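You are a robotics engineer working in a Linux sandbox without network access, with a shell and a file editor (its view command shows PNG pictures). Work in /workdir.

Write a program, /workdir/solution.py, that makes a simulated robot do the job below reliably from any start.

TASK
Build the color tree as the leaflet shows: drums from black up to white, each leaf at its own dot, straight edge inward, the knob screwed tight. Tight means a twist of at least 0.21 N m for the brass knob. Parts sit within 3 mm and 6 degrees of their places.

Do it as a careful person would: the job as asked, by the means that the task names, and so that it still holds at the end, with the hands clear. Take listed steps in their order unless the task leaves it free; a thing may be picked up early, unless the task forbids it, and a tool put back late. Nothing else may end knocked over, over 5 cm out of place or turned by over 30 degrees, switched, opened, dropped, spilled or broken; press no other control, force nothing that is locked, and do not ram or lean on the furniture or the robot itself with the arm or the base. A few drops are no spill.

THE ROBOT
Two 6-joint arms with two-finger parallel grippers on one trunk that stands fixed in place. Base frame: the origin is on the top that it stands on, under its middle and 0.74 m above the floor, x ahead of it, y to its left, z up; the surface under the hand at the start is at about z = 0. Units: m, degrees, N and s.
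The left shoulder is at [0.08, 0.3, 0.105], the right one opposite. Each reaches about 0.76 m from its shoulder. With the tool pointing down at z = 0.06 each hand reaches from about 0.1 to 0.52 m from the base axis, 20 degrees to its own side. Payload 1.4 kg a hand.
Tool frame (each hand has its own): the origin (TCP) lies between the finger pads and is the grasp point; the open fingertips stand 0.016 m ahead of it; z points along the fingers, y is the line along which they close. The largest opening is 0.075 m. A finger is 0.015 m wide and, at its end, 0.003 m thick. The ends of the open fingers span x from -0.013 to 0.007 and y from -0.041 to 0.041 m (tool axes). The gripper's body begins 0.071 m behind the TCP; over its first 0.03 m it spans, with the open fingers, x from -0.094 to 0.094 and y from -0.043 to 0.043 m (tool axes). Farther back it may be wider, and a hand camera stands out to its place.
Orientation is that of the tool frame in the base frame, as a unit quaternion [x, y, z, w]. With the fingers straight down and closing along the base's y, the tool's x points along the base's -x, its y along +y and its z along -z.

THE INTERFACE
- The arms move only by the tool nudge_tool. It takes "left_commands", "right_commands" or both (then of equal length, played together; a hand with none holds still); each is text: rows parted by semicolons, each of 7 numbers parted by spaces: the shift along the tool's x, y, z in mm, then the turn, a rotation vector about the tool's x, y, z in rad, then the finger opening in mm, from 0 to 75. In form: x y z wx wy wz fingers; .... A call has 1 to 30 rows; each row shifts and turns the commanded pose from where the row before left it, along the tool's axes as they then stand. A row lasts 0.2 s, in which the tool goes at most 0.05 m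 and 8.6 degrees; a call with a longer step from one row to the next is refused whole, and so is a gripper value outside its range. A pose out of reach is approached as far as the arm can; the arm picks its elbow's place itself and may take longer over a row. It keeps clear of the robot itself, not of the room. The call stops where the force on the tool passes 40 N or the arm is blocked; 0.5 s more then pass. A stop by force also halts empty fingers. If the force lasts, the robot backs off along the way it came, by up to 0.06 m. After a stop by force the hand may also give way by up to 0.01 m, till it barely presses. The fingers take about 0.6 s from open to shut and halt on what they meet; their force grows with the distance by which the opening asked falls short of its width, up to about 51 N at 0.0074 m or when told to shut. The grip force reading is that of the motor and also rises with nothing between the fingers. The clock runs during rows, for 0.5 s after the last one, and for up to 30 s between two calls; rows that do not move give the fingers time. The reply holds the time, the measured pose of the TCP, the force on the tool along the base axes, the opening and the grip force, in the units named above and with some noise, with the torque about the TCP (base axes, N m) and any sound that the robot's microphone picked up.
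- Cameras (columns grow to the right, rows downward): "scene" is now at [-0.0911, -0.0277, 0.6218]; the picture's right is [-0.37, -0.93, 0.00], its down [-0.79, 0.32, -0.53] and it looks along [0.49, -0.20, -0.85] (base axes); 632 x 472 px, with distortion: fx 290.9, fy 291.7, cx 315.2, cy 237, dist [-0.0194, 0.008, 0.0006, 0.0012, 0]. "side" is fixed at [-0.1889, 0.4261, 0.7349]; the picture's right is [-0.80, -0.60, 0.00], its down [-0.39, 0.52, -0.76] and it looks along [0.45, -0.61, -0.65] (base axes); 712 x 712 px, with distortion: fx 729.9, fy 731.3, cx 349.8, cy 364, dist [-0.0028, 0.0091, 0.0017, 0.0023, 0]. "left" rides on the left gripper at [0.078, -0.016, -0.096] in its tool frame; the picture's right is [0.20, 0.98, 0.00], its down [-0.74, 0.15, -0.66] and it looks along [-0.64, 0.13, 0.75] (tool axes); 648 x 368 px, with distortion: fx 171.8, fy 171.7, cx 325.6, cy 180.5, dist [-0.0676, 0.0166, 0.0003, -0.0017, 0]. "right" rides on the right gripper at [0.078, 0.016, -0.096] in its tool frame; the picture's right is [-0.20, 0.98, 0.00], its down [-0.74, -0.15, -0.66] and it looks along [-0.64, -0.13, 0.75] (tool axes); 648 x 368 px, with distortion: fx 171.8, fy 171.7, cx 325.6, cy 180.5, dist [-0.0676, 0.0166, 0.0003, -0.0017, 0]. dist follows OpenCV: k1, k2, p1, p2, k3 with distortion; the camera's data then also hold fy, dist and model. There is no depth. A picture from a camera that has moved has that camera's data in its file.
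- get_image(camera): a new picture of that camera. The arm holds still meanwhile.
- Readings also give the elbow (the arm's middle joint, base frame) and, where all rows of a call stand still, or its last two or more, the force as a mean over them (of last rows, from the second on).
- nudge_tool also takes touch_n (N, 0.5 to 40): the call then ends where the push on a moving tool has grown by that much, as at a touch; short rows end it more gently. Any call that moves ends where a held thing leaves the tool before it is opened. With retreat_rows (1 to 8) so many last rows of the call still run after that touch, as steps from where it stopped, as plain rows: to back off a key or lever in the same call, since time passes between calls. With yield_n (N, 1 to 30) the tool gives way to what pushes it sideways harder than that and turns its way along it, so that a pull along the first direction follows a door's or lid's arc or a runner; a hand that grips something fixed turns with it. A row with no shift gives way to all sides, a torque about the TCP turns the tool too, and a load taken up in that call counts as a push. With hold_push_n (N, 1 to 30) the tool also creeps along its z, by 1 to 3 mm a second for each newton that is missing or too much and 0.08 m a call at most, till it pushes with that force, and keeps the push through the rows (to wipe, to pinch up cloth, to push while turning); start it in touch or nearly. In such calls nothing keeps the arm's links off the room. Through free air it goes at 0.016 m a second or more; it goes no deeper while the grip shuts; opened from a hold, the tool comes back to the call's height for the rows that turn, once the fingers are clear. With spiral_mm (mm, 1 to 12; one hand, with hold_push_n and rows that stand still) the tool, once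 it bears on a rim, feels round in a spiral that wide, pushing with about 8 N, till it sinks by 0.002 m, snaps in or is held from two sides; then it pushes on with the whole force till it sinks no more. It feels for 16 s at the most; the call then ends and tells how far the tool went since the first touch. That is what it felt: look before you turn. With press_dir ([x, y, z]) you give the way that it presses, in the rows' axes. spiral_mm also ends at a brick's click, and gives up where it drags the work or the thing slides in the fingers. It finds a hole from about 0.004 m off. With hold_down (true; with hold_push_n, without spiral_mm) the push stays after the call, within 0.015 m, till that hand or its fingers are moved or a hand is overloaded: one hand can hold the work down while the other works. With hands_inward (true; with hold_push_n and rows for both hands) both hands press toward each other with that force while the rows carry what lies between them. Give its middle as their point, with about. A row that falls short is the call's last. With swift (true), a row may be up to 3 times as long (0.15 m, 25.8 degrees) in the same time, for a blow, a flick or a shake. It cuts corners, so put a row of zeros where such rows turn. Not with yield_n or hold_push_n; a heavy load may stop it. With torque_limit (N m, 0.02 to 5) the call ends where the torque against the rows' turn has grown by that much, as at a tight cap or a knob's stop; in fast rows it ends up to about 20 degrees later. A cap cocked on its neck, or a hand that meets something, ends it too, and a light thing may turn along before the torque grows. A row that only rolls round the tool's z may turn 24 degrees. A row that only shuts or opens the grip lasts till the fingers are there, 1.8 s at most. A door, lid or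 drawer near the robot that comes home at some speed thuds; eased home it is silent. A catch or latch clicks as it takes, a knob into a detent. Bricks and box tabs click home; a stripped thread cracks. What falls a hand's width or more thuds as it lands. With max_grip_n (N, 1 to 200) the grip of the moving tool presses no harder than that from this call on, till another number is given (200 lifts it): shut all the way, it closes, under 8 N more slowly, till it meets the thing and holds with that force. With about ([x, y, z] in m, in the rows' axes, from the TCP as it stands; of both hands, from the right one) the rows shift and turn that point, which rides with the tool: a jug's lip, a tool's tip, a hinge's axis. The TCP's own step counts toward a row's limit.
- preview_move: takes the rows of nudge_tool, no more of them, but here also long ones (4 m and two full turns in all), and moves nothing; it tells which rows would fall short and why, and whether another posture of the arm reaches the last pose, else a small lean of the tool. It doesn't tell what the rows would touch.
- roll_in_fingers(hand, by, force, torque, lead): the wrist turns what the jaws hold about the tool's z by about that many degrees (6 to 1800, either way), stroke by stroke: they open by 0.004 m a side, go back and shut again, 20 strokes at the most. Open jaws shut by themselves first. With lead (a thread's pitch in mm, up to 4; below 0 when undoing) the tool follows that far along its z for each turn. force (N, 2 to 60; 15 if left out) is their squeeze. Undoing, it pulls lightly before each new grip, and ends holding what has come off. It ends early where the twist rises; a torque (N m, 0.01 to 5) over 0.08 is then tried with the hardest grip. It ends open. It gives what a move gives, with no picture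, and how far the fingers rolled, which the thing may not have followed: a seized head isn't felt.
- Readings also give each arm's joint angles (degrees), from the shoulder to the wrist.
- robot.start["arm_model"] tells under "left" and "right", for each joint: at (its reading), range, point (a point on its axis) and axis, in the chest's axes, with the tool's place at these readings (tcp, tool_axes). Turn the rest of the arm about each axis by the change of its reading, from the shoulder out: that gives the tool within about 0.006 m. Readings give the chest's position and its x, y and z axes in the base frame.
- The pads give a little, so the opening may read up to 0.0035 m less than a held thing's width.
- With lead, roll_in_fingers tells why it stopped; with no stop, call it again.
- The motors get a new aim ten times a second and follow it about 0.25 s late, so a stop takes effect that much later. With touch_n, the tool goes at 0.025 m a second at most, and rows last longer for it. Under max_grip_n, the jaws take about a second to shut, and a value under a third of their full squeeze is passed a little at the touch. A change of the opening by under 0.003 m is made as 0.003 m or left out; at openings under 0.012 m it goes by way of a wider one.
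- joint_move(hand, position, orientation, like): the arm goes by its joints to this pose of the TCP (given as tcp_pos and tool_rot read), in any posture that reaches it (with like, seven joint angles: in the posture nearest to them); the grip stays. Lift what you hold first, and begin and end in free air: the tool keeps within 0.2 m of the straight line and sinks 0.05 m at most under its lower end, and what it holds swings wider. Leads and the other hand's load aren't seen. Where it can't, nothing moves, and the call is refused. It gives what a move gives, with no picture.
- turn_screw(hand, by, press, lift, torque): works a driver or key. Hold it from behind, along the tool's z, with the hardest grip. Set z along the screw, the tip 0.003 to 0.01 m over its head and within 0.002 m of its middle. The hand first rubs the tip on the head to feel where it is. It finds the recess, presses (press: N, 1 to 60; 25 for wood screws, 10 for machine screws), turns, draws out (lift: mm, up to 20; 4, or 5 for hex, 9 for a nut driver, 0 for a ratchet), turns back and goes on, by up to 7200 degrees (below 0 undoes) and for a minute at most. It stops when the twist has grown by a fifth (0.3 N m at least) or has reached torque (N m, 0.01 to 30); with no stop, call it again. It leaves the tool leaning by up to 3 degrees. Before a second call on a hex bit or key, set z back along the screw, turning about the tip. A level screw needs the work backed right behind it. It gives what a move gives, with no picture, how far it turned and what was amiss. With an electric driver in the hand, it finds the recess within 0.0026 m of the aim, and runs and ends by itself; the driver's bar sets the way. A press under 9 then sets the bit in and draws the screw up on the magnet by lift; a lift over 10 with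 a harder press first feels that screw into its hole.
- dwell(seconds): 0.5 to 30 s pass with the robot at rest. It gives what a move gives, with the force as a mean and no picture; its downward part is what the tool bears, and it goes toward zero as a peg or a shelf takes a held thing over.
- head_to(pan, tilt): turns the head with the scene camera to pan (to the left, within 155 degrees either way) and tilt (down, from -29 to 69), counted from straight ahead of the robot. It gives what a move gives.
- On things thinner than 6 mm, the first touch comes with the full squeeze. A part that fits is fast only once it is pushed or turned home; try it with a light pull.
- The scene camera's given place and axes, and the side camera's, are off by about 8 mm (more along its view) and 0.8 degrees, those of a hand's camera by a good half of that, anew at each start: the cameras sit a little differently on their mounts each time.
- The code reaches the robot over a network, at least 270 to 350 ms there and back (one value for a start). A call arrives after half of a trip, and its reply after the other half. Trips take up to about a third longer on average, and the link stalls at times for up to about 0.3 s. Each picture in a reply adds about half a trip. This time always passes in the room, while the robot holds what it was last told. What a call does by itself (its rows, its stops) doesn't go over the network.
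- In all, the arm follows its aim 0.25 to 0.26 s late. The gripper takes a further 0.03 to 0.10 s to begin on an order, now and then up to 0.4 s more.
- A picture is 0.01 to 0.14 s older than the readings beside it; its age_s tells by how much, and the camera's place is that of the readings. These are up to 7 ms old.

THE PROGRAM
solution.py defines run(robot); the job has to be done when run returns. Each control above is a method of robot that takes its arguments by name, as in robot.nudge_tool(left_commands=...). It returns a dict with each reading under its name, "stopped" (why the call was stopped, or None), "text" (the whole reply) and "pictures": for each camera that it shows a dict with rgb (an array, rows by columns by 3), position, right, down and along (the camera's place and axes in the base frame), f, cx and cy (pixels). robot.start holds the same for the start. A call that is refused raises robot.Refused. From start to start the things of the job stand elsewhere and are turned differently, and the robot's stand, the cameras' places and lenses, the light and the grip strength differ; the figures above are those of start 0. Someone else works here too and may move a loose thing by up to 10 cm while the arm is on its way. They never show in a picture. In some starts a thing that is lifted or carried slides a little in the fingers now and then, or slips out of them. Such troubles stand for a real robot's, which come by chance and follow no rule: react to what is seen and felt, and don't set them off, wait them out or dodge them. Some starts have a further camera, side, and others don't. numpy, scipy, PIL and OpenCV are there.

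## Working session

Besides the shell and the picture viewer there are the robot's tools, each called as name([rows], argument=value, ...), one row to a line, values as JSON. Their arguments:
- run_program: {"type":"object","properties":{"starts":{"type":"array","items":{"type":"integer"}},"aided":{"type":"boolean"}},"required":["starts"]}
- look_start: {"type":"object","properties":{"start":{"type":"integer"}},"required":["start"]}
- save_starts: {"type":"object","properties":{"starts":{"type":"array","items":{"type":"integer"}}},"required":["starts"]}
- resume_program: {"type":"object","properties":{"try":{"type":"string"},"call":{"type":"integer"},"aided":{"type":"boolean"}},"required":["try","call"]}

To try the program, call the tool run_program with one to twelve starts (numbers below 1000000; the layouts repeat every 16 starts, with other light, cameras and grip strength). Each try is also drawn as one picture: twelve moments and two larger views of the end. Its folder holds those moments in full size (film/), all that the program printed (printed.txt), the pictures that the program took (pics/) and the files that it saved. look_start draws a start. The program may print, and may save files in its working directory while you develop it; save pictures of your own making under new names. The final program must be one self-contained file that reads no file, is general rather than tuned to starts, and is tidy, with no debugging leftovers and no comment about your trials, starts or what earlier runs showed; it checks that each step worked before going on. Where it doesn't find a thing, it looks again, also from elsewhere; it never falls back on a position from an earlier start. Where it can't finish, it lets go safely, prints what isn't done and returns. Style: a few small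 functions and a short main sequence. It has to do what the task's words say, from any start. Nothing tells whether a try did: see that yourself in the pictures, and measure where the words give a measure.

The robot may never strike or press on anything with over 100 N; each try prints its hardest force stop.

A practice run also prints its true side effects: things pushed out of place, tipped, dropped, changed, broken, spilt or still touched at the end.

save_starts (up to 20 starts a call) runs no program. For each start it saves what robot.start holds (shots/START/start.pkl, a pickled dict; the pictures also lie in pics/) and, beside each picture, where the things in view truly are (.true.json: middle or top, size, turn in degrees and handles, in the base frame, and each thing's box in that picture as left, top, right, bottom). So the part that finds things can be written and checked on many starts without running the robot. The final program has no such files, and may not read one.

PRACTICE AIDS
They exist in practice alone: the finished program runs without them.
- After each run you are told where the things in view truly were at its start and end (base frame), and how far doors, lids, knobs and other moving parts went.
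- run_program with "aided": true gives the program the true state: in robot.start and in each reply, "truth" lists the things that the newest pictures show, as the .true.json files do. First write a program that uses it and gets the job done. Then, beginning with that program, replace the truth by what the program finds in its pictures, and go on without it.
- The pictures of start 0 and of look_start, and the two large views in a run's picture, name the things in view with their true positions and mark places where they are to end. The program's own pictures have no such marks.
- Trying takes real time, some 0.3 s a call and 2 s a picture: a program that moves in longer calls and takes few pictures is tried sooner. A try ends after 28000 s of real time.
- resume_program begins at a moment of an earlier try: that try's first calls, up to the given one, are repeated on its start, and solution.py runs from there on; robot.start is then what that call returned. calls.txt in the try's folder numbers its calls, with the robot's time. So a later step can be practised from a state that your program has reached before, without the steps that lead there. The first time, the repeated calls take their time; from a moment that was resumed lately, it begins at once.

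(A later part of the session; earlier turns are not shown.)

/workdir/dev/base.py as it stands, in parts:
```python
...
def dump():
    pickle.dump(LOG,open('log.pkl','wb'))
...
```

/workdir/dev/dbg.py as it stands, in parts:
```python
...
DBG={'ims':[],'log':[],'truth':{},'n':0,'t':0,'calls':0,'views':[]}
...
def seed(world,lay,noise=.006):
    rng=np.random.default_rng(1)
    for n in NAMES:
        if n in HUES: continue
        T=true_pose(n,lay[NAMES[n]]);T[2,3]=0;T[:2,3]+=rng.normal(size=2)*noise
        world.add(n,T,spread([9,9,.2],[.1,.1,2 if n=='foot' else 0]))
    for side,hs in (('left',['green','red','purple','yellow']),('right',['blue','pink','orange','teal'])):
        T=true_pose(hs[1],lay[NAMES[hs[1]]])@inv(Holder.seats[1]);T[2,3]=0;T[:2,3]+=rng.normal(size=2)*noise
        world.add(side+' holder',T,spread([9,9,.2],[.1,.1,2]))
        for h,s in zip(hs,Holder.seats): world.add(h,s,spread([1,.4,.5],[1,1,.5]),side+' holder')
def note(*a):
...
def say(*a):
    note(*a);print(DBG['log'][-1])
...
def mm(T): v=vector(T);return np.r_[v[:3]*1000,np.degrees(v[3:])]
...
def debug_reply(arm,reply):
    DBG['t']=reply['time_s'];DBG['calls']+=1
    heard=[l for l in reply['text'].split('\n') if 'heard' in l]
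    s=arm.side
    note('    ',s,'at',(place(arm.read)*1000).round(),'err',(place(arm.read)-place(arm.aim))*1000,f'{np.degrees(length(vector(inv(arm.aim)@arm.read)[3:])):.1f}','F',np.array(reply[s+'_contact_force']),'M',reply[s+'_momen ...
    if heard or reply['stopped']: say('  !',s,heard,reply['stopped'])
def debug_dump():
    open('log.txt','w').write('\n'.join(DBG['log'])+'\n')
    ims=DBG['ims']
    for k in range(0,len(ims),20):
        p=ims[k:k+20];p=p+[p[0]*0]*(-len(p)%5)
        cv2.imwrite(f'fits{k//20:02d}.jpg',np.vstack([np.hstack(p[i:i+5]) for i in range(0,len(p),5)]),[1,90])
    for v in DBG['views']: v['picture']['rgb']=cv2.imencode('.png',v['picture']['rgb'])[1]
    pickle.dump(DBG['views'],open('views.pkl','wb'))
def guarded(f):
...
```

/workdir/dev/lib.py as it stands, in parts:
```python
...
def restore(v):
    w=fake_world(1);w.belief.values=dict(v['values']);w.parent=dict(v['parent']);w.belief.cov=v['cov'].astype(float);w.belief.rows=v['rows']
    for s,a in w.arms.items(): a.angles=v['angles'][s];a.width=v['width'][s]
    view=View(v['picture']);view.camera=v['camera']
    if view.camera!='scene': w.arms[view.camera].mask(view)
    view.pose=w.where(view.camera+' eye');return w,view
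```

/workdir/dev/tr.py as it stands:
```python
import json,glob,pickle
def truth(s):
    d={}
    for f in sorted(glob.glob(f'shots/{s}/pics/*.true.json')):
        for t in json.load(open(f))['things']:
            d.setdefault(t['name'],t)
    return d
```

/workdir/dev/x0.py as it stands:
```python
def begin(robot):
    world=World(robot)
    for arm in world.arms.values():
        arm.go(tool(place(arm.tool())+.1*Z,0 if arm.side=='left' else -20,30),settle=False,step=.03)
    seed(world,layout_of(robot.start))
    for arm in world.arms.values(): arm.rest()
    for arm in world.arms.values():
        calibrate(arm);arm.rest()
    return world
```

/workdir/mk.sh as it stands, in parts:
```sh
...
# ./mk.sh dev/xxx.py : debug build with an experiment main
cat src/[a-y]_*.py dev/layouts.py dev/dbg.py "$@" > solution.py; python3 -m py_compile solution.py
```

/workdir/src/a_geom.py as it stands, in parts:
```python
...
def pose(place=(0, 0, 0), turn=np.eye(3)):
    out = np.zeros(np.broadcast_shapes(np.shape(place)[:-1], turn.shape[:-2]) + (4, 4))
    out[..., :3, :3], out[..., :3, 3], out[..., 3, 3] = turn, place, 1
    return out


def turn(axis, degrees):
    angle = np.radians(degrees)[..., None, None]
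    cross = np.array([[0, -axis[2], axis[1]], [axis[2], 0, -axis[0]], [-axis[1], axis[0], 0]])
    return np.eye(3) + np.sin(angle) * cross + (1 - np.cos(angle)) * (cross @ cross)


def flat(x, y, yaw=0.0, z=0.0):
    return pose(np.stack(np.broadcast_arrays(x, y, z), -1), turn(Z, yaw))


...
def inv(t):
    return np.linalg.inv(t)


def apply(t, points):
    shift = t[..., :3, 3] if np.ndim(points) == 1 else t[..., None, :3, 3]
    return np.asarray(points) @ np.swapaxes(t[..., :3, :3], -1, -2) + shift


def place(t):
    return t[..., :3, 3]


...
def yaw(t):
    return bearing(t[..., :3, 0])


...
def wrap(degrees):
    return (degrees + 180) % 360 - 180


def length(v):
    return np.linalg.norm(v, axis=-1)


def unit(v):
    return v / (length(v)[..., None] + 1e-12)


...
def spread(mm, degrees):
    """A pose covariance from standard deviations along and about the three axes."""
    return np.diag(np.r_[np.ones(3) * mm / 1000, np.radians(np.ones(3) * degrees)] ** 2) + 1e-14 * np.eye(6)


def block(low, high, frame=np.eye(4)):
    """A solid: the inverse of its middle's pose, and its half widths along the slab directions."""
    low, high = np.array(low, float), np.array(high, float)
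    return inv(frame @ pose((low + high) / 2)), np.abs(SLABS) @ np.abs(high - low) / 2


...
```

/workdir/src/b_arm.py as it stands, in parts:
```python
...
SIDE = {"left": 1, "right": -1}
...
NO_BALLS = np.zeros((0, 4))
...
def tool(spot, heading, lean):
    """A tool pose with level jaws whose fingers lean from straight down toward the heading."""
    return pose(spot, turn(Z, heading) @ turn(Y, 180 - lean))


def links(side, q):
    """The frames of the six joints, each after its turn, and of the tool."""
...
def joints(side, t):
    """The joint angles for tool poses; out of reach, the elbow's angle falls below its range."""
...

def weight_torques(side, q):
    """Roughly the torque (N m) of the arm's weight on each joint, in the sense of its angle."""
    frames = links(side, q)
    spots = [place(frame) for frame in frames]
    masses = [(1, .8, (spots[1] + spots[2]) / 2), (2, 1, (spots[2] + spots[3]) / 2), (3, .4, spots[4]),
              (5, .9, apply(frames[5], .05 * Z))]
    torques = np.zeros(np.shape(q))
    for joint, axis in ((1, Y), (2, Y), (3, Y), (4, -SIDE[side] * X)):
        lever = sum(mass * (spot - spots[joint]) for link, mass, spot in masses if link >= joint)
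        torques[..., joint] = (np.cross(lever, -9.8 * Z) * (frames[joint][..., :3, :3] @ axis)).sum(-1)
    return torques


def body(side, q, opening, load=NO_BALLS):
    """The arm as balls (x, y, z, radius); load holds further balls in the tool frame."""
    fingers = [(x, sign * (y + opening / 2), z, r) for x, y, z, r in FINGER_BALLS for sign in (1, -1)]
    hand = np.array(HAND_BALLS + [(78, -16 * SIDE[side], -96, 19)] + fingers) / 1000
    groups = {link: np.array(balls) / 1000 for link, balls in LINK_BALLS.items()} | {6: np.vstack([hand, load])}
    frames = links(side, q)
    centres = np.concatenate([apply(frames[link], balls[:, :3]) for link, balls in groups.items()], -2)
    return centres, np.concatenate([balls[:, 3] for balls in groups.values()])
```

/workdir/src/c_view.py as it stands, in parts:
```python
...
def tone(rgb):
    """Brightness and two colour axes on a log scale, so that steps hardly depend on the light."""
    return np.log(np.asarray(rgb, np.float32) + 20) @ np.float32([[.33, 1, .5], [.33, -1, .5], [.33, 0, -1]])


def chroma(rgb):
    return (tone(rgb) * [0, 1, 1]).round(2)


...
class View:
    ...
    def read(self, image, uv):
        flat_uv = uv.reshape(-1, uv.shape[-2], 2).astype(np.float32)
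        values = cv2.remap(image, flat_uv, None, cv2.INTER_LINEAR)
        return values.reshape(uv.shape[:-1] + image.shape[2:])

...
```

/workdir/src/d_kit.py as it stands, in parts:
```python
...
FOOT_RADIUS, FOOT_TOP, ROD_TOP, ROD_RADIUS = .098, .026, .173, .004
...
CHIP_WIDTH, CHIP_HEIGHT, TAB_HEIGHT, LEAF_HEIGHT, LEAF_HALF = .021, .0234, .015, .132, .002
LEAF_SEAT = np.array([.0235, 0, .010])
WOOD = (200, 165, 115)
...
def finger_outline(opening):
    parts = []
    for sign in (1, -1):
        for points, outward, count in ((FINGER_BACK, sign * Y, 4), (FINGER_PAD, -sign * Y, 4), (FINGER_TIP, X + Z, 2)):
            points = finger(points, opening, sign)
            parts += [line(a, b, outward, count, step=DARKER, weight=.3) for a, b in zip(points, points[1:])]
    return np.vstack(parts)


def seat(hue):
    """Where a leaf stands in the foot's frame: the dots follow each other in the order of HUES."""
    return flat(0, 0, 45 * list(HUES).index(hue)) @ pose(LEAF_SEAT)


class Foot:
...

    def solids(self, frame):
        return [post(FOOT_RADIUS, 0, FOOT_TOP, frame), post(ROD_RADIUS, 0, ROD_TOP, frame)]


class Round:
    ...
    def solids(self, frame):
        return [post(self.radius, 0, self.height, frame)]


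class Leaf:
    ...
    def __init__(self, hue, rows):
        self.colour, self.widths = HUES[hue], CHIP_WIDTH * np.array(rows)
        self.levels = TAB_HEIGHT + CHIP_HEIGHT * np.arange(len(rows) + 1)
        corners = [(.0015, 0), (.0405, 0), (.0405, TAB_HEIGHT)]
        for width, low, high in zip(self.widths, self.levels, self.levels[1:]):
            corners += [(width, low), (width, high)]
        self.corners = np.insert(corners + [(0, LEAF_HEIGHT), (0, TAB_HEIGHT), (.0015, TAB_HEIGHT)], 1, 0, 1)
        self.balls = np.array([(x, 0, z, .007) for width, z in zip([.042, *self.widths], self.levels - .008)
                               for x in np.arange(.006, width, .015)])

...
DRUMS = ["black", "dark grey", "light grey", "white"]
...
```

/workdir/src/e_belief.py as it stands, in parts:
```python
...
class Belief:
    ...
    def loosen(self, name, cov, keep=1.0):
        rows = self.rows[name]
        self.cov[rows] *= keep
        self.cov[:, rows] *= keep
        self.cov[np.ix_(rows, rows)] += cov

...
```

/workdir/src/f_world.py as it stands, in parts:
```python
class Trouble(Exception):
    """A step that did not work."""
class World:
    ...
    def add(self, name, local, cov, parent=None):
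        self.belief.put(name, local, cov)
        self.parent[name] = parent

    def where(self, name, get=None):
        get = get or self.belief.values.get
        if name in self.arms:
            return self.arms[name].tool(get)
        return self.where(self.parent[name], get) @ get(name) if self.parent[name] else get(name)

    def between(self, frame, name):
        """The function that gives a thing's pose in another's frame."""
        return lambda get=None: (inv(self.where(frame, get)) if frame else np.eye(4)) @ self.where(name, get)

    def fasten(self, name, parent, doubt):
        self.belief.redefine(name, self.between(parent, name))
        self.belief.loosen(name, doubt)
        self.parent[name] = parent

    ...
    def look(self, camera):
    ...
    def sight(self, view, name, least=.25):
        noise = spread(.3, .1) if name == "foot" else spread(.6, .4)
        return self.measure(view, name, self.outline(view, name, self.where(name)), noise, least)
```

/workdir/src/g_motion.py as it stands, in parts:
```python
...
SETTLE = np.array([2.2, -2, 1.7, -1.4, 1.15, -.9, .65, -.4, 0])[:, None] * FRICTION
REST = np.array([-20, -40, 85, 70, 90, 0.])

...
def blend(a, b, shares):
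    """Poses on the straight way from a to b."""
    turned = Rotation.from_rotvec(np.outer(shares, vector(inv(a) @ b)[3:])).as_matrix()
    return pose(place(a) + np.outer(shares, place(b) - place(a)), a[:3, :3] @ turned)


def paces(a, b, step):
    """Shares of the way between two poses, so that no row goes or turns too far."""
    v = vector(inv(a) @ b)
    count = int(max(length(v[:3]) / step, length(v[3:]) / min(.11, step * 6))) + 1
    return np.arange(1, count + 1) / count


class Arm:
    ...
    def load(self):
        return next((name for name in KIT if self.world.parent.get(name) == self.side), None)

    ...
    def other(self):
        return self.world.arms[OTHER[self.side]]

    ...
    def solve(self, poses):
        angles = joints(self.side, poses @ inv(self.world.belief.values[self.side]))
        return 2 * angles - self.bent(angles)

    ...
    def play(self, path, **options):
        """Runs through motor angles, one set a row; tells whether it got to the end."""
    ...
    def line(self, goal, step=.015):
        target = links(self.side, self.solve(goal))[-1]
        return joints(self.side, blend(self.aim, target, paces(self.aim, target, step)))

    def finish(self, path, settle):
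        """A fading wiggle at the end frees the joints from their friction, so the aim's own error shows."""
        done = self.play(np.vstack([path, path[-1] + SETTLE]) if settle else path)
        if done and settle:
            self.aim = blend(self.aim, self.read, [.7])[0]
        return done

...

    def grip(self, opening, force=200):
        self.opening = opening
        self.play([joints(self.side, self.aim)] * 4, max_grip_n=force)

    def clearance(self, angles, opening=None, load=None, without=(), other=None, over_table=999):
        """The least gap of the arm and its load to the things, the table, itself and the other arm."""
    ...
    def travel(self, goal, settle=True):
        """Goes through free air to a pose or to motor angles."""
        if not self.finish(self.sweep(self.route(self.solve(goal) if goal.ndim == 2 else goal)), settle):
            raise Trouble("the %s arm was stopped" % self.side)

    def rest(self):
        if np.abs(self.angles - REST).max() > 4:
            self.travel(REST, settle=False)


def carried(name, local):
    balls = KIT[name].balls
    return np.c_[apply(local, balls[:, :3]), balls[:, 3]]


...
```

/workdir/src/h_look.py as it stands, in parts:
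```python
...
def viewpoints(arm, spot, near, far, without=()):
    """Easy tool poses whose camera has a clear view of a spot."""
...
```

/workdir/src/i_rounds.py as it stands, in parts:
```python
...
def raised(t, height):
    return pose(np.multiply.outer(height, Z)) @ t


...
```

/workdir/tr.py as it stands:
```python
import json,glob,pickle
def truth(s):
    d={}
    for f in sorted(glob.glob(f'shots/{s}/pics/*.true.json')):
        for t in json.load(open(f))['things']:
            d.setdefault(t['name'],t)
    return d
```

View /workdir/v/a.png

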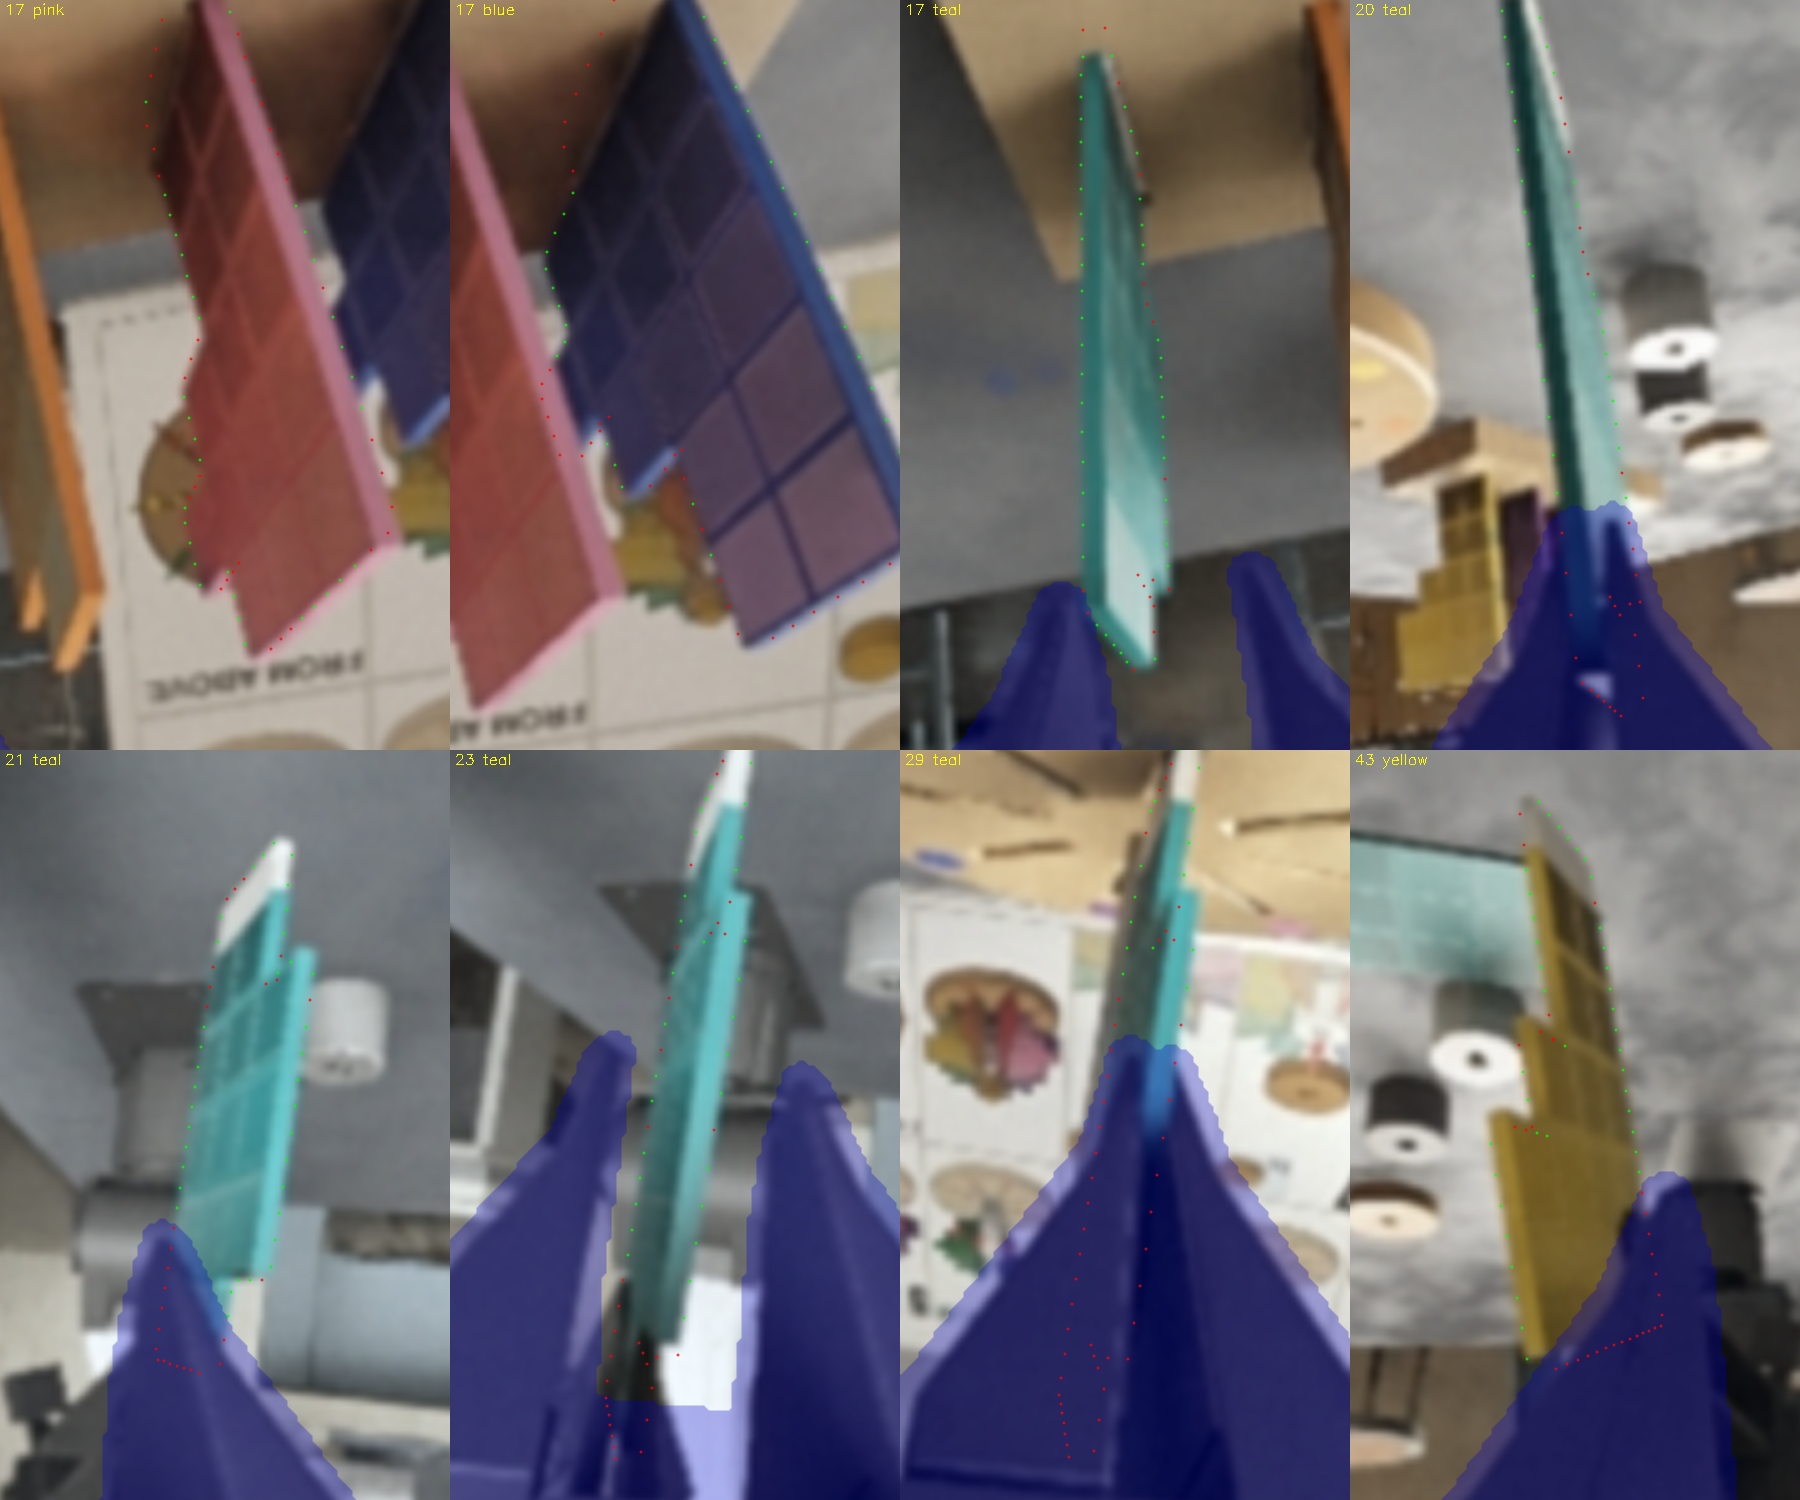

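```bash
cd /workdir
python3 - <<'E'
import re
p='src/b_arm.py';s=open(p).read()
a=s.index('def weight_torques');b=s.index('def body(')
s=s[:a]+'''def torques(side, frames, spot, force):
    """The torque (N m) of a force at a spot on each joint, in the sense of its angle."""
    axes = (-SIDE[side] * Z, Y, Y, Y, -SIDE[side] * X, -SIDE[side] * Z)
    return np.stack([(np.cross(spot - place(frame), force) * (frame[..., :3, :3] @ axis)).sum(-1)
                     for frame, axis in zip(frames, axes)], -1)


def weight_torques(side, q):
    frames = links(side, q)
    spots = [place(frame) for frame in frames]
    masses = [(1, .8, (spots[1] + spots[2]) / 2), (2, 1, (spots[2] + spots[3]) / 2), (3, .4, spots[4]),
              (5, .9, apply(frames[5], .05 * Z))]
    return sum(torques(side, frames, spot, -9.8 * mass * Z) * (np.arange(6) <= link) for link, mass, spot in masses)


'''+s[b:]
open(p,'w').write(s)

p='src/e_belief.py';s=open(p).read()
s=s.replace('''        self.cov[rows] *= keep
''','''        self.cov[rows] *= np.reshape(keep, (-1, 1))
''')
open(p,'w').write(s)

p='src/g_motion.py';s=open(p).read()
s=s.replace('''REST = np''','''STIFFNESS = np.radians([80, 80, 80, 10, 10, 10])
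REST = np''')
a=s.index('    def finish(');b=s.index('    def grip(')
s=s[:a]+'''    def finish(self, path, settle, trust=.003):
        """A fading wiggle at the end frees the joints from their friction, so the aim's own error shows."""
        done = self.play(np.vstack([path, path[-1] + SETTLE]) if settle else path)
        if done and settle and length(place(self.aim) - place(self.read)) < trust:
            self.aim = blend(self.aim, self.read, [.7])[0]
        return done

    def go(self, goal, settle=True, step=.015):
        """Goes straight to a pose and tells how far from it the tool came to rest."""
        self.finish(self.line(goal, step), settle)
        return length(place(self.tool()) - place(goal))

    def straining(self, poses, force, spot=np.zeros(3)):
        """The motor angles at which the soft joints put a force on a spot of the tool that is at the poses."""
        angles = self.solve(poses)
        return angles + torques(self.side, links(self.side, angles), apply(poses, spot), force) / STIFFNESS

    def press(self, goal, force, spot=np.zeros(3), step=.004):
        target = links(self.side, self.straining(goal, force, spot))[-1]
        self.finish(joints(self.side, blend(self.aim, target, paces(self.aim, target, step))), True, trust=0)

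'''+s[b:]
s=s.replace("else goal)), settle):","else goal)), settle, trust=.03):")
open(p,'w').write(s)

p='src/d_kit.py';s=open(p).read()
a=s.index("        parts = []\n        for a, b in zip(self.corners");b=s.index("    def solids(self, frame):\n        return [block((0, -LEAF_HALF")
s=s[:a]+'''        near = LEAF_HALF * Y * np.sign(eye[1])
        neck = np.array([[TAB_INNER, 0, TAB_HEIGHT], [TAB_OUTER, 0, TAB_HEIGHT]])
        onto_chips = dict(outward=-Z, step=tone(self.colour) - tone((230, 230, 230)), weight=.3)
        parts = [line(*neck + near, count=4, **onto_chips)]
        for end, out in zip(neck, (-X, X)):
            if (eye - end) @ out > 0:
                parts.append(line(end - near, end + near, count=2, **onto_chips))
        for before, a, b in zip(np.roll(self.corners, 1, 0), self.corners, np.roll(self.corners, -1, 0)):
            out, last = np.cross(Y, unit(b - a)), np.cross(Y, unit(a - before))
            count, facing = round(length(b - a) / .006), (eye - a) @ out > 0
            style = dict(step=chroma(self.colour) if max(a[2], b[2]) > TAB_HEIGHT else (0, 0, 0), weight=.3)
            face = -near if facing else near
            parts.append(line(a + face, b + face, out + unit(face), count, **style))
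            if facing != ((eye - a) @ last > 0) and out @ (a - before) > 0:
                parts.append(line(a - near, a + near, out + last, 2, **style))
        return np.vstack(parts)

'''+s[b:]
s=s.replace('''        corners = [(.0015, 0), (.0405, 0), (.0405, TAB_HEIGHT)]
        for width, low, high in zip(self.widths, self.levels, self.levels[1:]):
            corners += [(width, low), (width, high)]
        self.corners = np.insert(corners + [(0, LEAF_HEIGHT), (0, TAB_HEIGHT), (.0015, TAB_HEIGHT)], 1, 0, 1)
''','''        corners = [(TAB_INNER, 0), (TAB_OUTER, 0), (TAB_OUTER, TAB_HEIGHT)]
        for width, low, high in zip(self.widths, self.levels, self.levels[1:]):
            corners += [(width, low), (width, high)]
        corners += [(0, LEAF_HEIGHT), (0, TAB_HEIGHT), (TAB_INNER, TAB_HEIGHT)]
        self.corners = np.insert(list(dict.fromkeys(corners)), 1, 0, 1)
''')
s=s.replace("LEAF_SEAT =","TAB_INNER, TAB_OUTER = .0015, .0405\nLEAF_SEAT =")
open(p,'w').write(s)

p='dev/dbg.py';s=open(p).read()
s=s.replace("spread([1,.4,.5],[1,1,.5]),side+' holder')","spread([1,.4,.5],[3,1,.5]),side+' holder')")
s=s.replace("    if heard or reply","""    DBG.setdefault('replies',[]).append(dict(n=DBG['calls'],side=s,aim=arm.aim,read=arm.read,F=reply[s+'_contact_force'],M=reply[s+'_moment'],text=reply['text'][-300:] if reply['stopped'] else ''))
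    if heard or reply""")
s=s.replace("    pickle.dump(DBG['views']","    pickle.dump(DBG.get('replies'),open('replies.pkl','wb'))\n    pickle.dump(DBG['views']")
open(p,'w').write(s)
E
cat > src/j_leaves.py <<'E'
# ---------------------------------------------------------------- the leaves

LEAF_OPENING = .028
FROM_INSIDE = tool((.016, 0, .118), 0, 35)
FROM_OUTSIDE = tool((.052, 0, .073), 180, 52)


def backed(t, way):
    return t @ pose(-way * Z)


def pinch_leaf(arm, hue):
    """Shuts the fingers on a leaf, which then lies in the middle plane of the jaws."""
    belief = arm.world.belief
    arm.grip(0)
    if not .0015 < arm.width < .006:
        raise Trouble("the fingers missed the %s leaf" % hue)
    arm.world.fasten(hue, arm.side, spread(0, 0))
    held = belief.values[hue]
    along, normal = unit(held[:3, 0] * [1, 0, 1]), np.sign(held[1, 1]) * Y
    belief.values[hue] = pose(place(held) * [1, 0, 1], np.c_[along, normal, np.cross(along, normal)])
    belief.loosen(hue, spread([1, .4, .7], [.3, .7, .3]), keep=np.array([1, 0, 1, 0, 1, 0]))


def take_leaf(arm, hue):
    world = arm.world
    grip = lambda: world.where(hue) @ FROM_INSIDE
    arm.opening = LEAF_OPENING
    arm.travel(grip() @ pose((.03, 0, -.07)))
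    for way in (.04, 0):
        view = world.look(arm.side)
        world.sight(view, world.parent[hue])
        world.sight(view, hue)
        arm.go(backed(grip(), way))
    world.sight(world.look(arm.side), hue)
    say("grip", hue, mm(inv(grip()) @ arm.tool()))  #DBG
    pinch_leaf(arm, hue)
    arm.go(raised(arm.tool(), .035), settle=False, step=.008)
    arm.go(world.where(hue) @ pose((-.06, 0, .03)) @ inv(world.belief.values[hue]), settle=False)
    world.sight(world.look(arm.side), hue)


def meeting_place(giver, hue):
    """A pose of the leaf in free air at which one hand can take it from the other."""
    world, taker, uniform = giver.world, giver.other, giver.world.chance.uniform
    count, held = 3000, world.belief.values[hue]
    middle = np.c_[uniform(.12, .36, count), uniform(-.15, .15, count), uniform(.12, .34, count)]
    turns = turn(Z, -90 * SIDE[giver.side] + uniform(-40, 40, count)) @ turn(Y, uniform(-25, 5, count))
    poses = pose(middle, turns) @ pose((-.035, 0, -.1))
    for ease in (lambda: giver.ease(poses @ inv(held), 0),
                 lambda: taker.ease(backed(poses @ FROM_OUTSIDE, .085), LEAF_OPENING, [hue], NO_BALLS),
                 lambda: taker.ease(poses @ FROM_OUTSIDE, 0, [hue], carried(hue, inv(FROM_OUTSIDE)))):
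        poses = poses[ease() > .9]
    if not len(poses):
        raise Trouble("no place for the hands to meet")
    gaps = giver.clearance(giver.solve(poses @ inv(held)), other=REST)
    return poses[np.argmax(np.minimum(gaps, .04) - .1 * place(poses)[:, 2] + .1 * place(poses)[:, 0])]


def hand_over(giver, hue):
    world, taker = giver.world, giver.other
    grip = lambda: world.where(hue) @ FROM_OUTSIDE
    giver.travel(meeting_place(giver, hue) @ inv(world.belief.values[hue]))
    say("meet", mm(world.where(hue)))  #DBG
    world.sight(world.look(giver.side), hue)
    taker.opening = LEAF_OPENING
    taker.travel(backed(grip(), .085) @ pose(-.04 * SIDE[taker.side] * Y))
    world.belief.loosen(taker.side, spread(2, .3))
    for way in (.085, .03, 0):
        world.sight(world.look(taker.side), hue)
        taker.go(backed(grip(), way))
    world.sight(world.look(taker.side), hue)
    say("taken", hue, mm(inv(grip()) @ taker.tool()))  #DBG
    pinch_leaf(taker, hue)
    giver.grip(LEAF_OPENING)
    giver.go(backed(giver.tool(), .06), settle=False)
    world.sight(world.look(giver.side), hue)
    world.sight(world.look(taker.side), hue)


def insert(arm, hue):
    world = arm.world
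    corner = pose(TAB_OUTER * X)

    def leaf_at(out, up, lean=0):
        return world.where("foot") @ seat(hue) @ pose((out, 0, up)) @ corner @ pose(turn=turn(Y, lean)) @ inv(corner)

    def tool_at(*where):
        return leaf_at(*where) @ inv(world.belief.values[hue])

    def report(word):  #DBG
        say(word, hue, mm(inv(corner) @ inv(seat(hue)) @ world.between("foot", hue)() @ corner))  #DBG
        world.look(arm.side)  #DBG

    arm.travel(tool_at(.06, .05, 7))
    for out, up in ((.01, .028), (-.002, .020), (-.002, .020)):
        view = world.look(arm.side)
        world.sight(view, "foot")
        world.sight(view, hue)
        arm.go(tool_at(out, up, 7))
    report("over")  #DBG
    tab = apply(world.belief.values[hue], .03 * X)
    outward = leaf_at(0, 0)[:3, 0]
    arm.press(tool_at(-.002, .012, 7), -1 * Z, tab)
    report("corner")  #DBG
    arm.press(tool_at(0, .012, 0), 1 * outward - 2 * Z, tab)
    report("upright")  #DBG
    arm.press(tool_at(0, 0), -3 * Z, tab)
    report("down")  #DBG
    arm.press(tool_at(0, 0), 0 * Z, tab)
    report("eased")  #DBG
    arm.grip(.02)
    world.add(hue, seat(hue), spread([1, .5, 1], [2, 1, 1]), "foot")
    arm.go(backed(arm.tool(), .07), settle=False)
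    view = world.look(arm.side)
    world.sight(view, "foot")
    world.sight(view, hue)


def rod_grip(world, heading, lean):
    return tool(apply(world.where("foot"), Z * (ROD_TOP - .011)), heading, lean) @ pose(-.01 * Z)


def plan_stroke(world, angle):
    """The arm, lean and first heading for the longest part of a turn about the rod, and that part."""
    offsets, plans = np.arange(-90, 91, 5), []
    on_rod = ["foot"] + DRUMS
    for arm in world.arms.values():
        headings = arm.facing(place(world.where("foot"))) + offsets
        for lean in range(20, 46, 5):
            poses = rod_grip(world, headings, lean)
            ease = np.minimum(arm.ease(poses, .03, on_rod), arm.ease(raised(poses, .03), .03, on_rod))
            easy = headings[ease > .4]
            if len(easy) and np.diff(easy).max(initial=0) < 6:
                part = np.clip(angle, -np.ptp(easy), np.ptp(easy))
                plans.append((abs(part) + .1 * np.ptp(easy) - .2 * lean, arm, lean, easy.mean() - part / 2, part))
    return max(plans, key=lambda plan: plan[0])[1:]


def turn_foot(world, angle, lift=.012):
    arm, lean, heading, angle = plan_stroke(world, angle)
    say("stroke", arm.side, lean, heading, angle, mm(world.where("foot")))  #DBG
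    arm.other.rest()
    arm.opening = .03
    arm.travel(raised(rod_grip(world, heading, lean), .035))
    world.sight(world.look(arm.side), "foot")
    arm.go(rod_grip(world, heading, lean))
    arm.grip(0)
    start, weight = rod_grip(world, heading, lean), 4
    for _ in range(4):
        arm.press(raised(start, lift), weight * Z, .01 * Z)
        missing = lift - place(arm.tool())[2] + place(start)[2]
        say("lift", weight, mm(inv(pose(place(start))) @ arm.tool() @ inv(pose(turn=start[:3, :3]))))  #DBG
        if abs(missing) < .003:
            break
        weight += 300 * missing
    world.look(arm.side)  #DBG
    headings = heading + np.linspace(0, angle, int(abs(angle) / 4) + 2)
    arm.finish(arm.straining(raised(rod_grip(world, headings, lean), lift), weight * Z, .01 * Z), True, trust=0)
    end = rod_grip(world, headings[-1], lean)
    say("swung", weight, mm(inv(pose(place(end))) @ arm.tool() @ inv(pose(turn=end[:3, :3]))))  #DBG
    world.look(arm.side)  #DBG
    arm.press(end, 0 * Z)
    say("set", weight, mm(inv(pose(place(end))) @ arm.tool() @ inv(pose(turn=end[:3, :3]))))  #DBG
    arm.grip(.03)
    world.belief.values["foot"] = world.where("foot") @ flat(0, 0, angle)
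    world.belief.loosen("foot", spread([5, 5, 0], [0, 0, 6]))
    arm.go(raised(arm.tool(), .035), settle=False)
    world.sight(world.look(arm.side), "foot")
    say("turned", mm(world.where("foot")), DBG["truth"].get("color tree foot"))  #DBG


E
cat > dev/x2.py <<'E'
def face_on(arm,hue):
    world=arm.world
    spot=apply(world.where(hue),(.03,0,.06))
    poses=viewpoints(arm,spot,.13,.2,[hue])
    d=unit(place(poses@arm.mount)-spot)@world.where(hue)[:3,1]
    arm.travel(poses[np.abs(d).argmax()]);say('face on',np.abs(d).max())
    world.sight(world.look(arm.side),hue)
@guarded
def run(robot):
    world=begin(robot)
    for hue in ('teal','yellow','orange'):
        giver=world.arms[world.parent[hue].split()[0]];taker=giver.other
        want=taker.facing(place(world.where('foot')))+180+10*SIDE[taker.side]
        while abs(need:=wrap(want-yaw(world.where('foot')@seat(hue))))>30:
            turn_foot(world,need)
        taker.rest()
        take_leaf(giver,hue)
        hand_over(giver,hue)
        try: face_on(giver,hue)
        except Exception as e: say('no face',e)
        giver.rest()
        insert(taker,hue)
        taker.rest()
    world.look('scene')
E
./mk.sh dev/x0.py dev/x2.py
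```

```text
(no output)
```

run_program(starts=[1], aided=true)

```text
start 1: the program ran to its end; ended at 407 s after 151 calls; force stops 0; side effects: ct yellow is still touched; picture: runs/010_start1/film.png
truly, at the start (base frame, m): color tree foot middle [0.361, 0.021, 0.087], turned 168.0 degrees; black drum middle [0.231, -0.156, 0.016], turned 64.0 degrees; dark grey drum middle [0.227, 0.193, 0.014], turned -80.0 degrees; light grey drum middle [0.145, -0.219, 0.016], turned 146.0 degrees; white drum middle [0.188, 0.12, 0.015], turned -34.0 degrees; green hue leaf middle [0.386, 0.323, 0.075], turned 2.0 degrees; red hue leaf middle [0.387, 0.277, 0.076], turned 2.0 degrees; purple hue leaf middle [0.389, 0.231, 0.076], turned 2.0 degrees; yellow hue leaf middle [0.391, 0.185, 0.075], turned 2.0 degrees; blue hue leaf middle [0.472, -0.14, 0.076], turned -1.0 degrees; pink hue leaf middle [0.472, -0.186, 0.075], turned -1.0 degrees; orange hue leaf middle [0.471, -0.232, 0.075], turned -1.0 degrees; teal hue leaf middle [0.46, -0.283, 0.075], turned -1.0 degrees; top disc middle [0.256, 0.312, 0.007], turned 62.0 degrees; brass knob middle [0.313, -0.173, 0.009], turned -155.0 degrees; leaf holder middle [0.367, 0.253, 0.012], turned -88.0 degrees
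truly, at the end (base frame, m): color tree foot middle [0.34, 0.03, 0.087], turned -143.0 degrees; black drum middle [0.231, -0.156, 0.016], turned 64.0 degrees; dark grey drum middle [0.227, 0.193, 0.014], turned -80.0 degrees; light grey drum middle [0.145, -0.219, 0.016], turned 146.0 degrees; white drum middle [0.188, 0.12, 0.015], turned -34.0 degrees; green hue leaf middle [0.386, 0.323, 0.075], turned 2.0 degrees; red hue leaf middle [0.387, 0.277, 0.076], turned 2.0 degrees; purple hue leaf middle [0.389, 0.231, 0.076], turned 2.0 degrees; yellow hue leaf middle [0.288, 0.136, 0.131], turned -84.0 degrees; blue hue leaf middle [0.472, -0.14, 0.076], turned -1.0 degrees; pink hue leaf middle [0.472, -0.186, 0.075], turned -1.0 degrees; orange hue leaf middle [0.471, -0.232, 0.075], turned -1.0 degrees; teal hue leaf middle [0.373, -0.015, 0.078], turned -53.0 degrees; top disc middle [0.256, 0.312, 0.007], turned 62.0 degrees; brass knob middle [0.313, -0.173, 0.009], turned -155.0 degrees; leaf holder middle [0.367, 0.253, 0.012], turned -88.0 degrees
.1  0.8]
[112s c36] lift 6.922 [-1.6 -1.7  2.8 -0.2  1.2  0.7]
[116s c37] lift 9.693 [-2.8 -2.3  4.1  0.   1.4 -0. ]
[119s c38] lift 12.050 [-1.9 -4.   7.  -0.8  1.   0.2]
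[129s c41] swung 13.561 [-2.5 -4.  13.  -1.   0.6 -0.6]
[136s c43] set 13.561 [-6.   2.9  0.8  0.7  0.9 -0.3]
[139s c46] turned [362.9  19.5  -0.    0.    0.1  57.3] [0.356, 0.025, 0.087, 58.0, 0]
[158s c53] grip teal [ 1.1 -0.6 -1.1  0.2 -0.3  0. ]
[173s c58] meet [ 308.7 -123.5   59.7   10.    -8.3   98.2]
[192s c67] taken teal [ 0.1 -0.6 -1.1 -0.1  0.5 -0.3]
[208s c74] face on 0.930
[228s c83] over teal [-2.2 -0.5 20.2  0.   7.   0.1]
[232s c85] corner teal [ 1.7  0.2  6.7 -0.2  5.8 -0.3]
[237s c87] upright teal [ 3.  -0.2  7.7 -0.3 -0.8 -0.1]
[241s c89] down teal [ 1.8 -0.1 -0.3 -0.  -0.4  0. ]
[246s c91] eased teal [ 1.3  0.2  0.2  0.  -0.2 -0.1]
[255s c96] stroke left 40 -102.395 120.000 [365.4  21.2  -0.   -0.    0.1  57.3]
[273s c102] lift 4 [ 0.8  1.   2.   1.4  0.4 -0.7]
[277s c103] lift 7.014 [ 0.8  2.2  3.3  1.4  0.5 -0.5]
[280s c104] lift 9.617 [ 0.4  2.2  3.8  1.1  0.8 -0.4]
[284s c105] lift 12.088 [-0.7  0.3  8.4  0.1  0.7 -0.3]
[294s c108] swung 13.166 [-0.7 -1.3 14.1 -0.9  0.3  0.2]
[301s c110] set 13.166 [-5.9  1.2  1.2 -0.2  1.5 -0.1]
[304s c113] turned [357.2  22.8  -0.    0.2   0.1 176.6] [0.347, 0.024, 0.087, 177.0, 0]
[304s c113] stroke left 30 -62.928 39.844 [357.2  22.8  -0.    0.2   0.1 176.6]
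[324s c119] lift 4 [-0.4  0.2  0.4  1.5  1.3 -0.1]
[328s c120] lift 7.481 [-1.3 -0.2  1.1  1.2  1.3 -0.3]
[331s c121] lift 10.751 [-1.8  0.1  2.5  1.   1.5 -0.2]
[335s c122] lift 13.615 [-1.  -1.3  8.6 -0.2  0.6 -0.2]
[340s c124] swung 14.645 [-0.3 -3.6 17.2 -1.2 -0.4 -0.3]
[347s c126] set 14.645 [-7.7  5.4 -0.2  1.   1.6 -0.1]
[351s c129] turned [ 349.3   27.7   -0.    -0.2   -0.  -144.1] [0.34, 0.03, 0.087, -143.0, 0]
[366s c136] grip yellow [-1.6  0.4 -0.3  0.1  0.2  0.2]
[380s c141] meet [295.2 163.2  59.2  -7.7  -7.9 -85.2]
[400s c150] taken yellow [ 2.5  1.  -0.5 -0.1  0.8  0.1]
[407s c151] Traceback (most recent call last):
  File "solution.py", line 1237, in run
    try: f(robot)
         ~^^^^^^^
  File "solution.py", line 1267, in run
    hand_over(giver,hue)
    ~~~~~~~~~^^^^^^^^^^^
  File "solution.py", line 1068, in hand_over
    pinch_leaf(taker, hue)
    ~~~~~~~~~~^^^^^^^^^^^^
  File "solution.py", line 1011, in pinch_leaf
    raise Trouble("the fingers missed the %s leaf" % hue)
<run_path>.Trouble: the fingers missed the yellow leaf

[407s c151] cpu 10.647
```

```bash
cd /workdir && grep -n "taken yellow" -B12 -A4 runs/010_start1/log.txt | cut -c1-200; grep -n "over teal" -B14 -A16 runs/010_start1/log.txt | cut -c1-200; cat > /tmp/a.py <<'E'
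exec(open('dev/lib.py').read())
R=pickle.load(open('runs/010_start1/replies.pkl','rb'))
A=[];B=[]
for r in R:
    s=r['side'];q=joints(s,r['read']);e=joints(s,r['aim'])-q
    fr=links(s,q);axes=(-SIDE[s]*Z,Y,Y,Y,-SIDE[s]*X,-SIDE[s]*Z)
    t=torques(s,fr,place(r['read']),np.array(r['F']))+np.array([np.array(r['M'])@f[:3,:3]@a for f,a in zip(fr,axes)])
    A.append(np.radians(e));B.append(-t)
A=np.array(A);B=np.array(B)
for j in range(6):
    print(j,(A[:,j]@B[:,j])/(A[:,j]@A[:,j]),np.corrcoef(A[:,j],B[:,j])[0,1],np.degrees(np.abs(A[:,j]).max()))
E
python3 /tmp/a.py
```

```text
181-[373s c140]   fit 47 l yellow 0.49/51  inn [0.3 0.3 0.1 0.2 0.2 0.1]  vs truth [10.9 -0.2  1.2] [ 0.7  0.3 -0.3] tilt 1
182-[380s c141]      left at [286. 168. 180.] err [-1.2  0.7  0.5] 0.4 F [ 0.2 -0.2 -1.6] M [0.01, 0.01, -0.05] w 0.003 57.300
183-[380s c141] meet [295.2 163.2  59.2  -7.7  -7.9 -85.2]
184-[380s c142]   fit 48 l yellow 0.27/51  inn [-0.   0.1 -0.2  0.1  0.1 -0.1]  vs truth [ 12.8 -13.6  -5.9] [-0.4 -9.9 -1.4] tilt 9
185-[388s c143]      right at [257.  65. 197.] err [-0.2  3.1 -4.9] 0.3 F [-1.6 -0.7 -1.1] M [0.06, -0.04, 0.0] w 0.028 0.000
186-[388s c144]   fit 49 r yellow 0.38/62  inn [-1.9 -2.2  3.  -0.5  0.4  0.5]  vs truth [ 10.5 -11.5  -3.2] [-0.8 -9.5 -1. ] tilt 9
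187-[392s c145]      right at [294.  69. 202.] err [-1.6  1.7 -2.2] 0.2 F [0.2 0.9 0.8] M [-0.01, 0.01, 0.02] w 0.028 0.100
188-[392s c146]   fit 50 r yellow 0.42/79  inn [ 0.1 -0.9 -0.6 -0.1  0.7  0.2]  vs truth [ 11.7 -13.5  -5.7] [-0.5 -9.1 -1.1] tilt 9
189-[396s c147]      right at [291. 104. 161.] err [-1.1  1.7 -0.6] 0.1 F [0.9 1.3 0.5] M [-0.02, 0.06, -0.01] w 0.028 0.000
190-[396s c148]   fit 51 r yellow 0.35/73  inn [-0.3 -1.5  0.6  0.1 -0.1  0.1]  vs truth [ 10.9 -13.1  -4.8] [-0.4 -9.5 -1.1] tilt 9
191-[400s c149]      right at [290. 122. 137.] err [-0.1 -0.2 -2.9] 0.4 F [-2.2 -1.7 -1. ] M [0.02, -0.07, 0.01] w 0.028 0.200
192-[400s c150]   fit 52 r yellow 0.37/59  inn [-0.5 -0.9 -0.2 -0.   0.2  0.1]  vs truth [ 10.5 -12.1  -6.1] [-0.6 -8.8 -1.1] tilt 9
193:[400s c150] taken yellow [ 2.5  1.  -0.5 -0.1  0.8  0.1]
194-[407s c151]      right at [290. 122. 137.] err [ 0.4 -0.1 -0.6] 0.1 F [-0.6 -2.4 -1.4] M [0.04, -0.05, -0.04] w 0.028 57.600
195-[407s c151] Traceback (most recent call last):
196-  File "solution.py", line 1237, in run
197-    try: f(robot)
95-[208s c74]      right at [ 228. -163.  176.] err [ -1.9  15.3 -13.8] 0.7 F [-0.7  0.7 -0.1] M [-0.02, -0.02, 0.0] w 0.028 0.000
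96-[208s c74] face on 0.930
97-[208s c75]   fit 26 r teal 0.33/72  inn [-1.1 -2.8  0.3 -0.  -0.1 -0. ]  vs truth [ 7.3  9.5 -4.4] [  0.6 -10.1  -0.5] tilt 10
98-[212s c76]      right at [ 226. -358.  373.] err [-2.9  3.6 -8.4] 1.2 F [ 0.2  0.8 -1. ] M [0.02, 0.03, -0.02] w 0.028 0.100
99-[217s c77]      left at [234. 107. 117.] err [-0.7  0.5 -2.2] 0.4 F [ 0.6  0.6 -1. ] M [0.01, 0.02, -0.01] w 0.003 57.800
100-[217s c78]   fit 27 l foot 0.37/170  inn [ 1.  -0.9  0.9 -0.1  0.3  0.1]  vs truth [ 9.2 -3.8  0.4] [ 0.   0.4 -0.6] tilt 0
101-[217s c78]   fit 27 l teal 0.42/38  inn [-0.2 -0.1 -0.1 -0.1  0.1  0.4]  vs truth [15.8 -6.4  4. ] [ 0.1  6.7 -0.6] tilt 8
102-[221s c79]      left at [278.  80.  98.] err [-0.3 -1.5  0.1] 0.3 F [0.7 0.  0.6] M [-0.02, 0.02, 0.01] w 0.003 57.600
103-[221s c80]   fit 28 l foot 0.35/170  inn [ 0.2 -1.6  0.3 -0.2  0.2  0.1]  vs truth [10.2 -4.5 -0.2] [-0.1  0.3 -0.6] tilt 0
104-[221s c80]   fit 28 l teal 0.38/38  inn [-0.  -0.  -0.1 -0.   0.   0.2]  vs truth [16.1 -7.   3.2] [ 0.3  6.9 -0.2] tilt 8
105-[224s c81]      left at [289.  75.  90.] err [-0.3  0.6 -0.9] 0.2 F [-0.4  0.1  0.6] M [0.0, 0.02, 0.03] w 0.003 57.700
106-[224s c82]   fit 29 l foot 0.36/169  inn [-0.2 -0.6 -0.1 -0.1  0.   0.1]  vs truth [ 9.8 -4.3 -0.6] [ 0.   0.1 -0.6] tilt 0
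107-[224s c82]   fit 29 l teal 0.39/38  inn [-0.2 -0.2  0.1 -0.1  0.1  0.4]  vs truth [15.8 -7.8  3.7] [ 0.1  7.  -0.3] tilt 8
108-[228s c83]      left at [290.  75.  90.] err [0.4 0.3 0.2] 0.1 F [ 0.2  0.  -0.3] M [0.04, 0.04, 0.01] w 0.003 58.000
109:[228s c83] over teal [-2.2 -0.5 20.2  0.   7.   0.1]
110-[232s c85]      left at [287.  76.  78.] err [ 1.2 -2.7  2.2] 0.5 F [-0.1 -0.8 -0.4] M [0.02, -0.06, 0.0] w 0.003 58.400
111-[232s c85] corner teal [ 1.7  0.2  6.7 -0.2  5.8 -0.3]
112-[237s c87]      left at [292.  73.  82.] err [ 10.1 -10.1  12.7] 3.9 F [ 2.1 -1.5 -0.6] M [-0.07, -0.15, 0.04] w 0.003 58.500
113-[237s c87] upright teal [ 3.  -0.2  7.7 -0.3 -0.8 -0.1]
114-[241s c89]      left at [293.  73.  74.] err [ 10.  -10.4  16.9] 4.3 F [-1.1  1.8  4.9] M [-0.06, -0.11, 0.03] w 0.003 57.800
115-[241s c89] down teal [ 1.8 -0.1 -0.3 -0.  -0.4  0. ]
116-[246s c91]      left at [293.  72.  74.] err [-1.1  0.5  0.2] 0.2 F [-0.6  1.1 -0.7] M [0.02, 0.01, -0.01] w 0.003 58.000
117-[246s c91] eased teal [ 1.3  0.2  0.2  0.  -0.2 -0.1]
118-[248s c93]      left at [293.  72.  74.] err [-1.   0.5  0.3] 0.2 F [-0.4  0.2  0.5] M [0.03, 0.04, 0.02] w 0.020 0.000
119-[250s c94]      left at [248. 100. 115.] err [ 0.3 -0.9 -3.5] 0.6 F [ 0.9 -0.3  0.6] M [-0.04, 0.0, -0.03] w 0.020 0.100
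120-[250s c95]   fit 35 l foot 0.44/165  inn [-0.5  0.6  0.2  0.1  0.2  0. ]  vs truth [ 8.7 -3.9 -0.4] [ 0.2  0.3 -0.7] tilt 0
121-[250s c95]   fit 35 l teal 0.42/54  inn [ 0.2  0.2  0.8  0.1  0.1 -0. ]  vs truth [ 9.6 -3.5 -1.2] [ 0.2  0.1 -0.7] tilt 1
122-[255s c96]      left at [229. 365. 380.] err [-0.   3.7 -1. ] 0.8 F [ 0.3 -0.8 -0.3] M [-0.01, 0.01, 0.0] w 0.020 0.100
123-[255s c96] stroke left 40 -102.395 120.000 [365.4  21.2  -0.   -0.    0.1  57.3]
124-[256s c97]      right at [ 227. -358.  375.] err [-2.7  3.8 -6.9] 0.8 F [ 0.4  0.5 -0.3] M [-0.02, 0.05, 0.0] w 0.028 0.000
125-[263s c98]      left at [360.  35. 207.] err [-0.5  0.   1.8] 0.5 F [-1.1  0.4  0. ] M [0.01, -0.01, -0.02] w 0.030 0.200
0 1.5098960829236152 0.07900732648717965 4.680902679445893
1 64.13296280845218 0.8682914705492477 4.017355936822533
2 54.56947146610268 0.7757300855475409 5.781473380590356
3 7.01783670758194 0.5694231814478312 7.693528193710137
4 7.3754217177998775 0.7930582486655556 5.502776072864222
5 0.6229523592405641 0.19544409910170354 4.994137082226189
```

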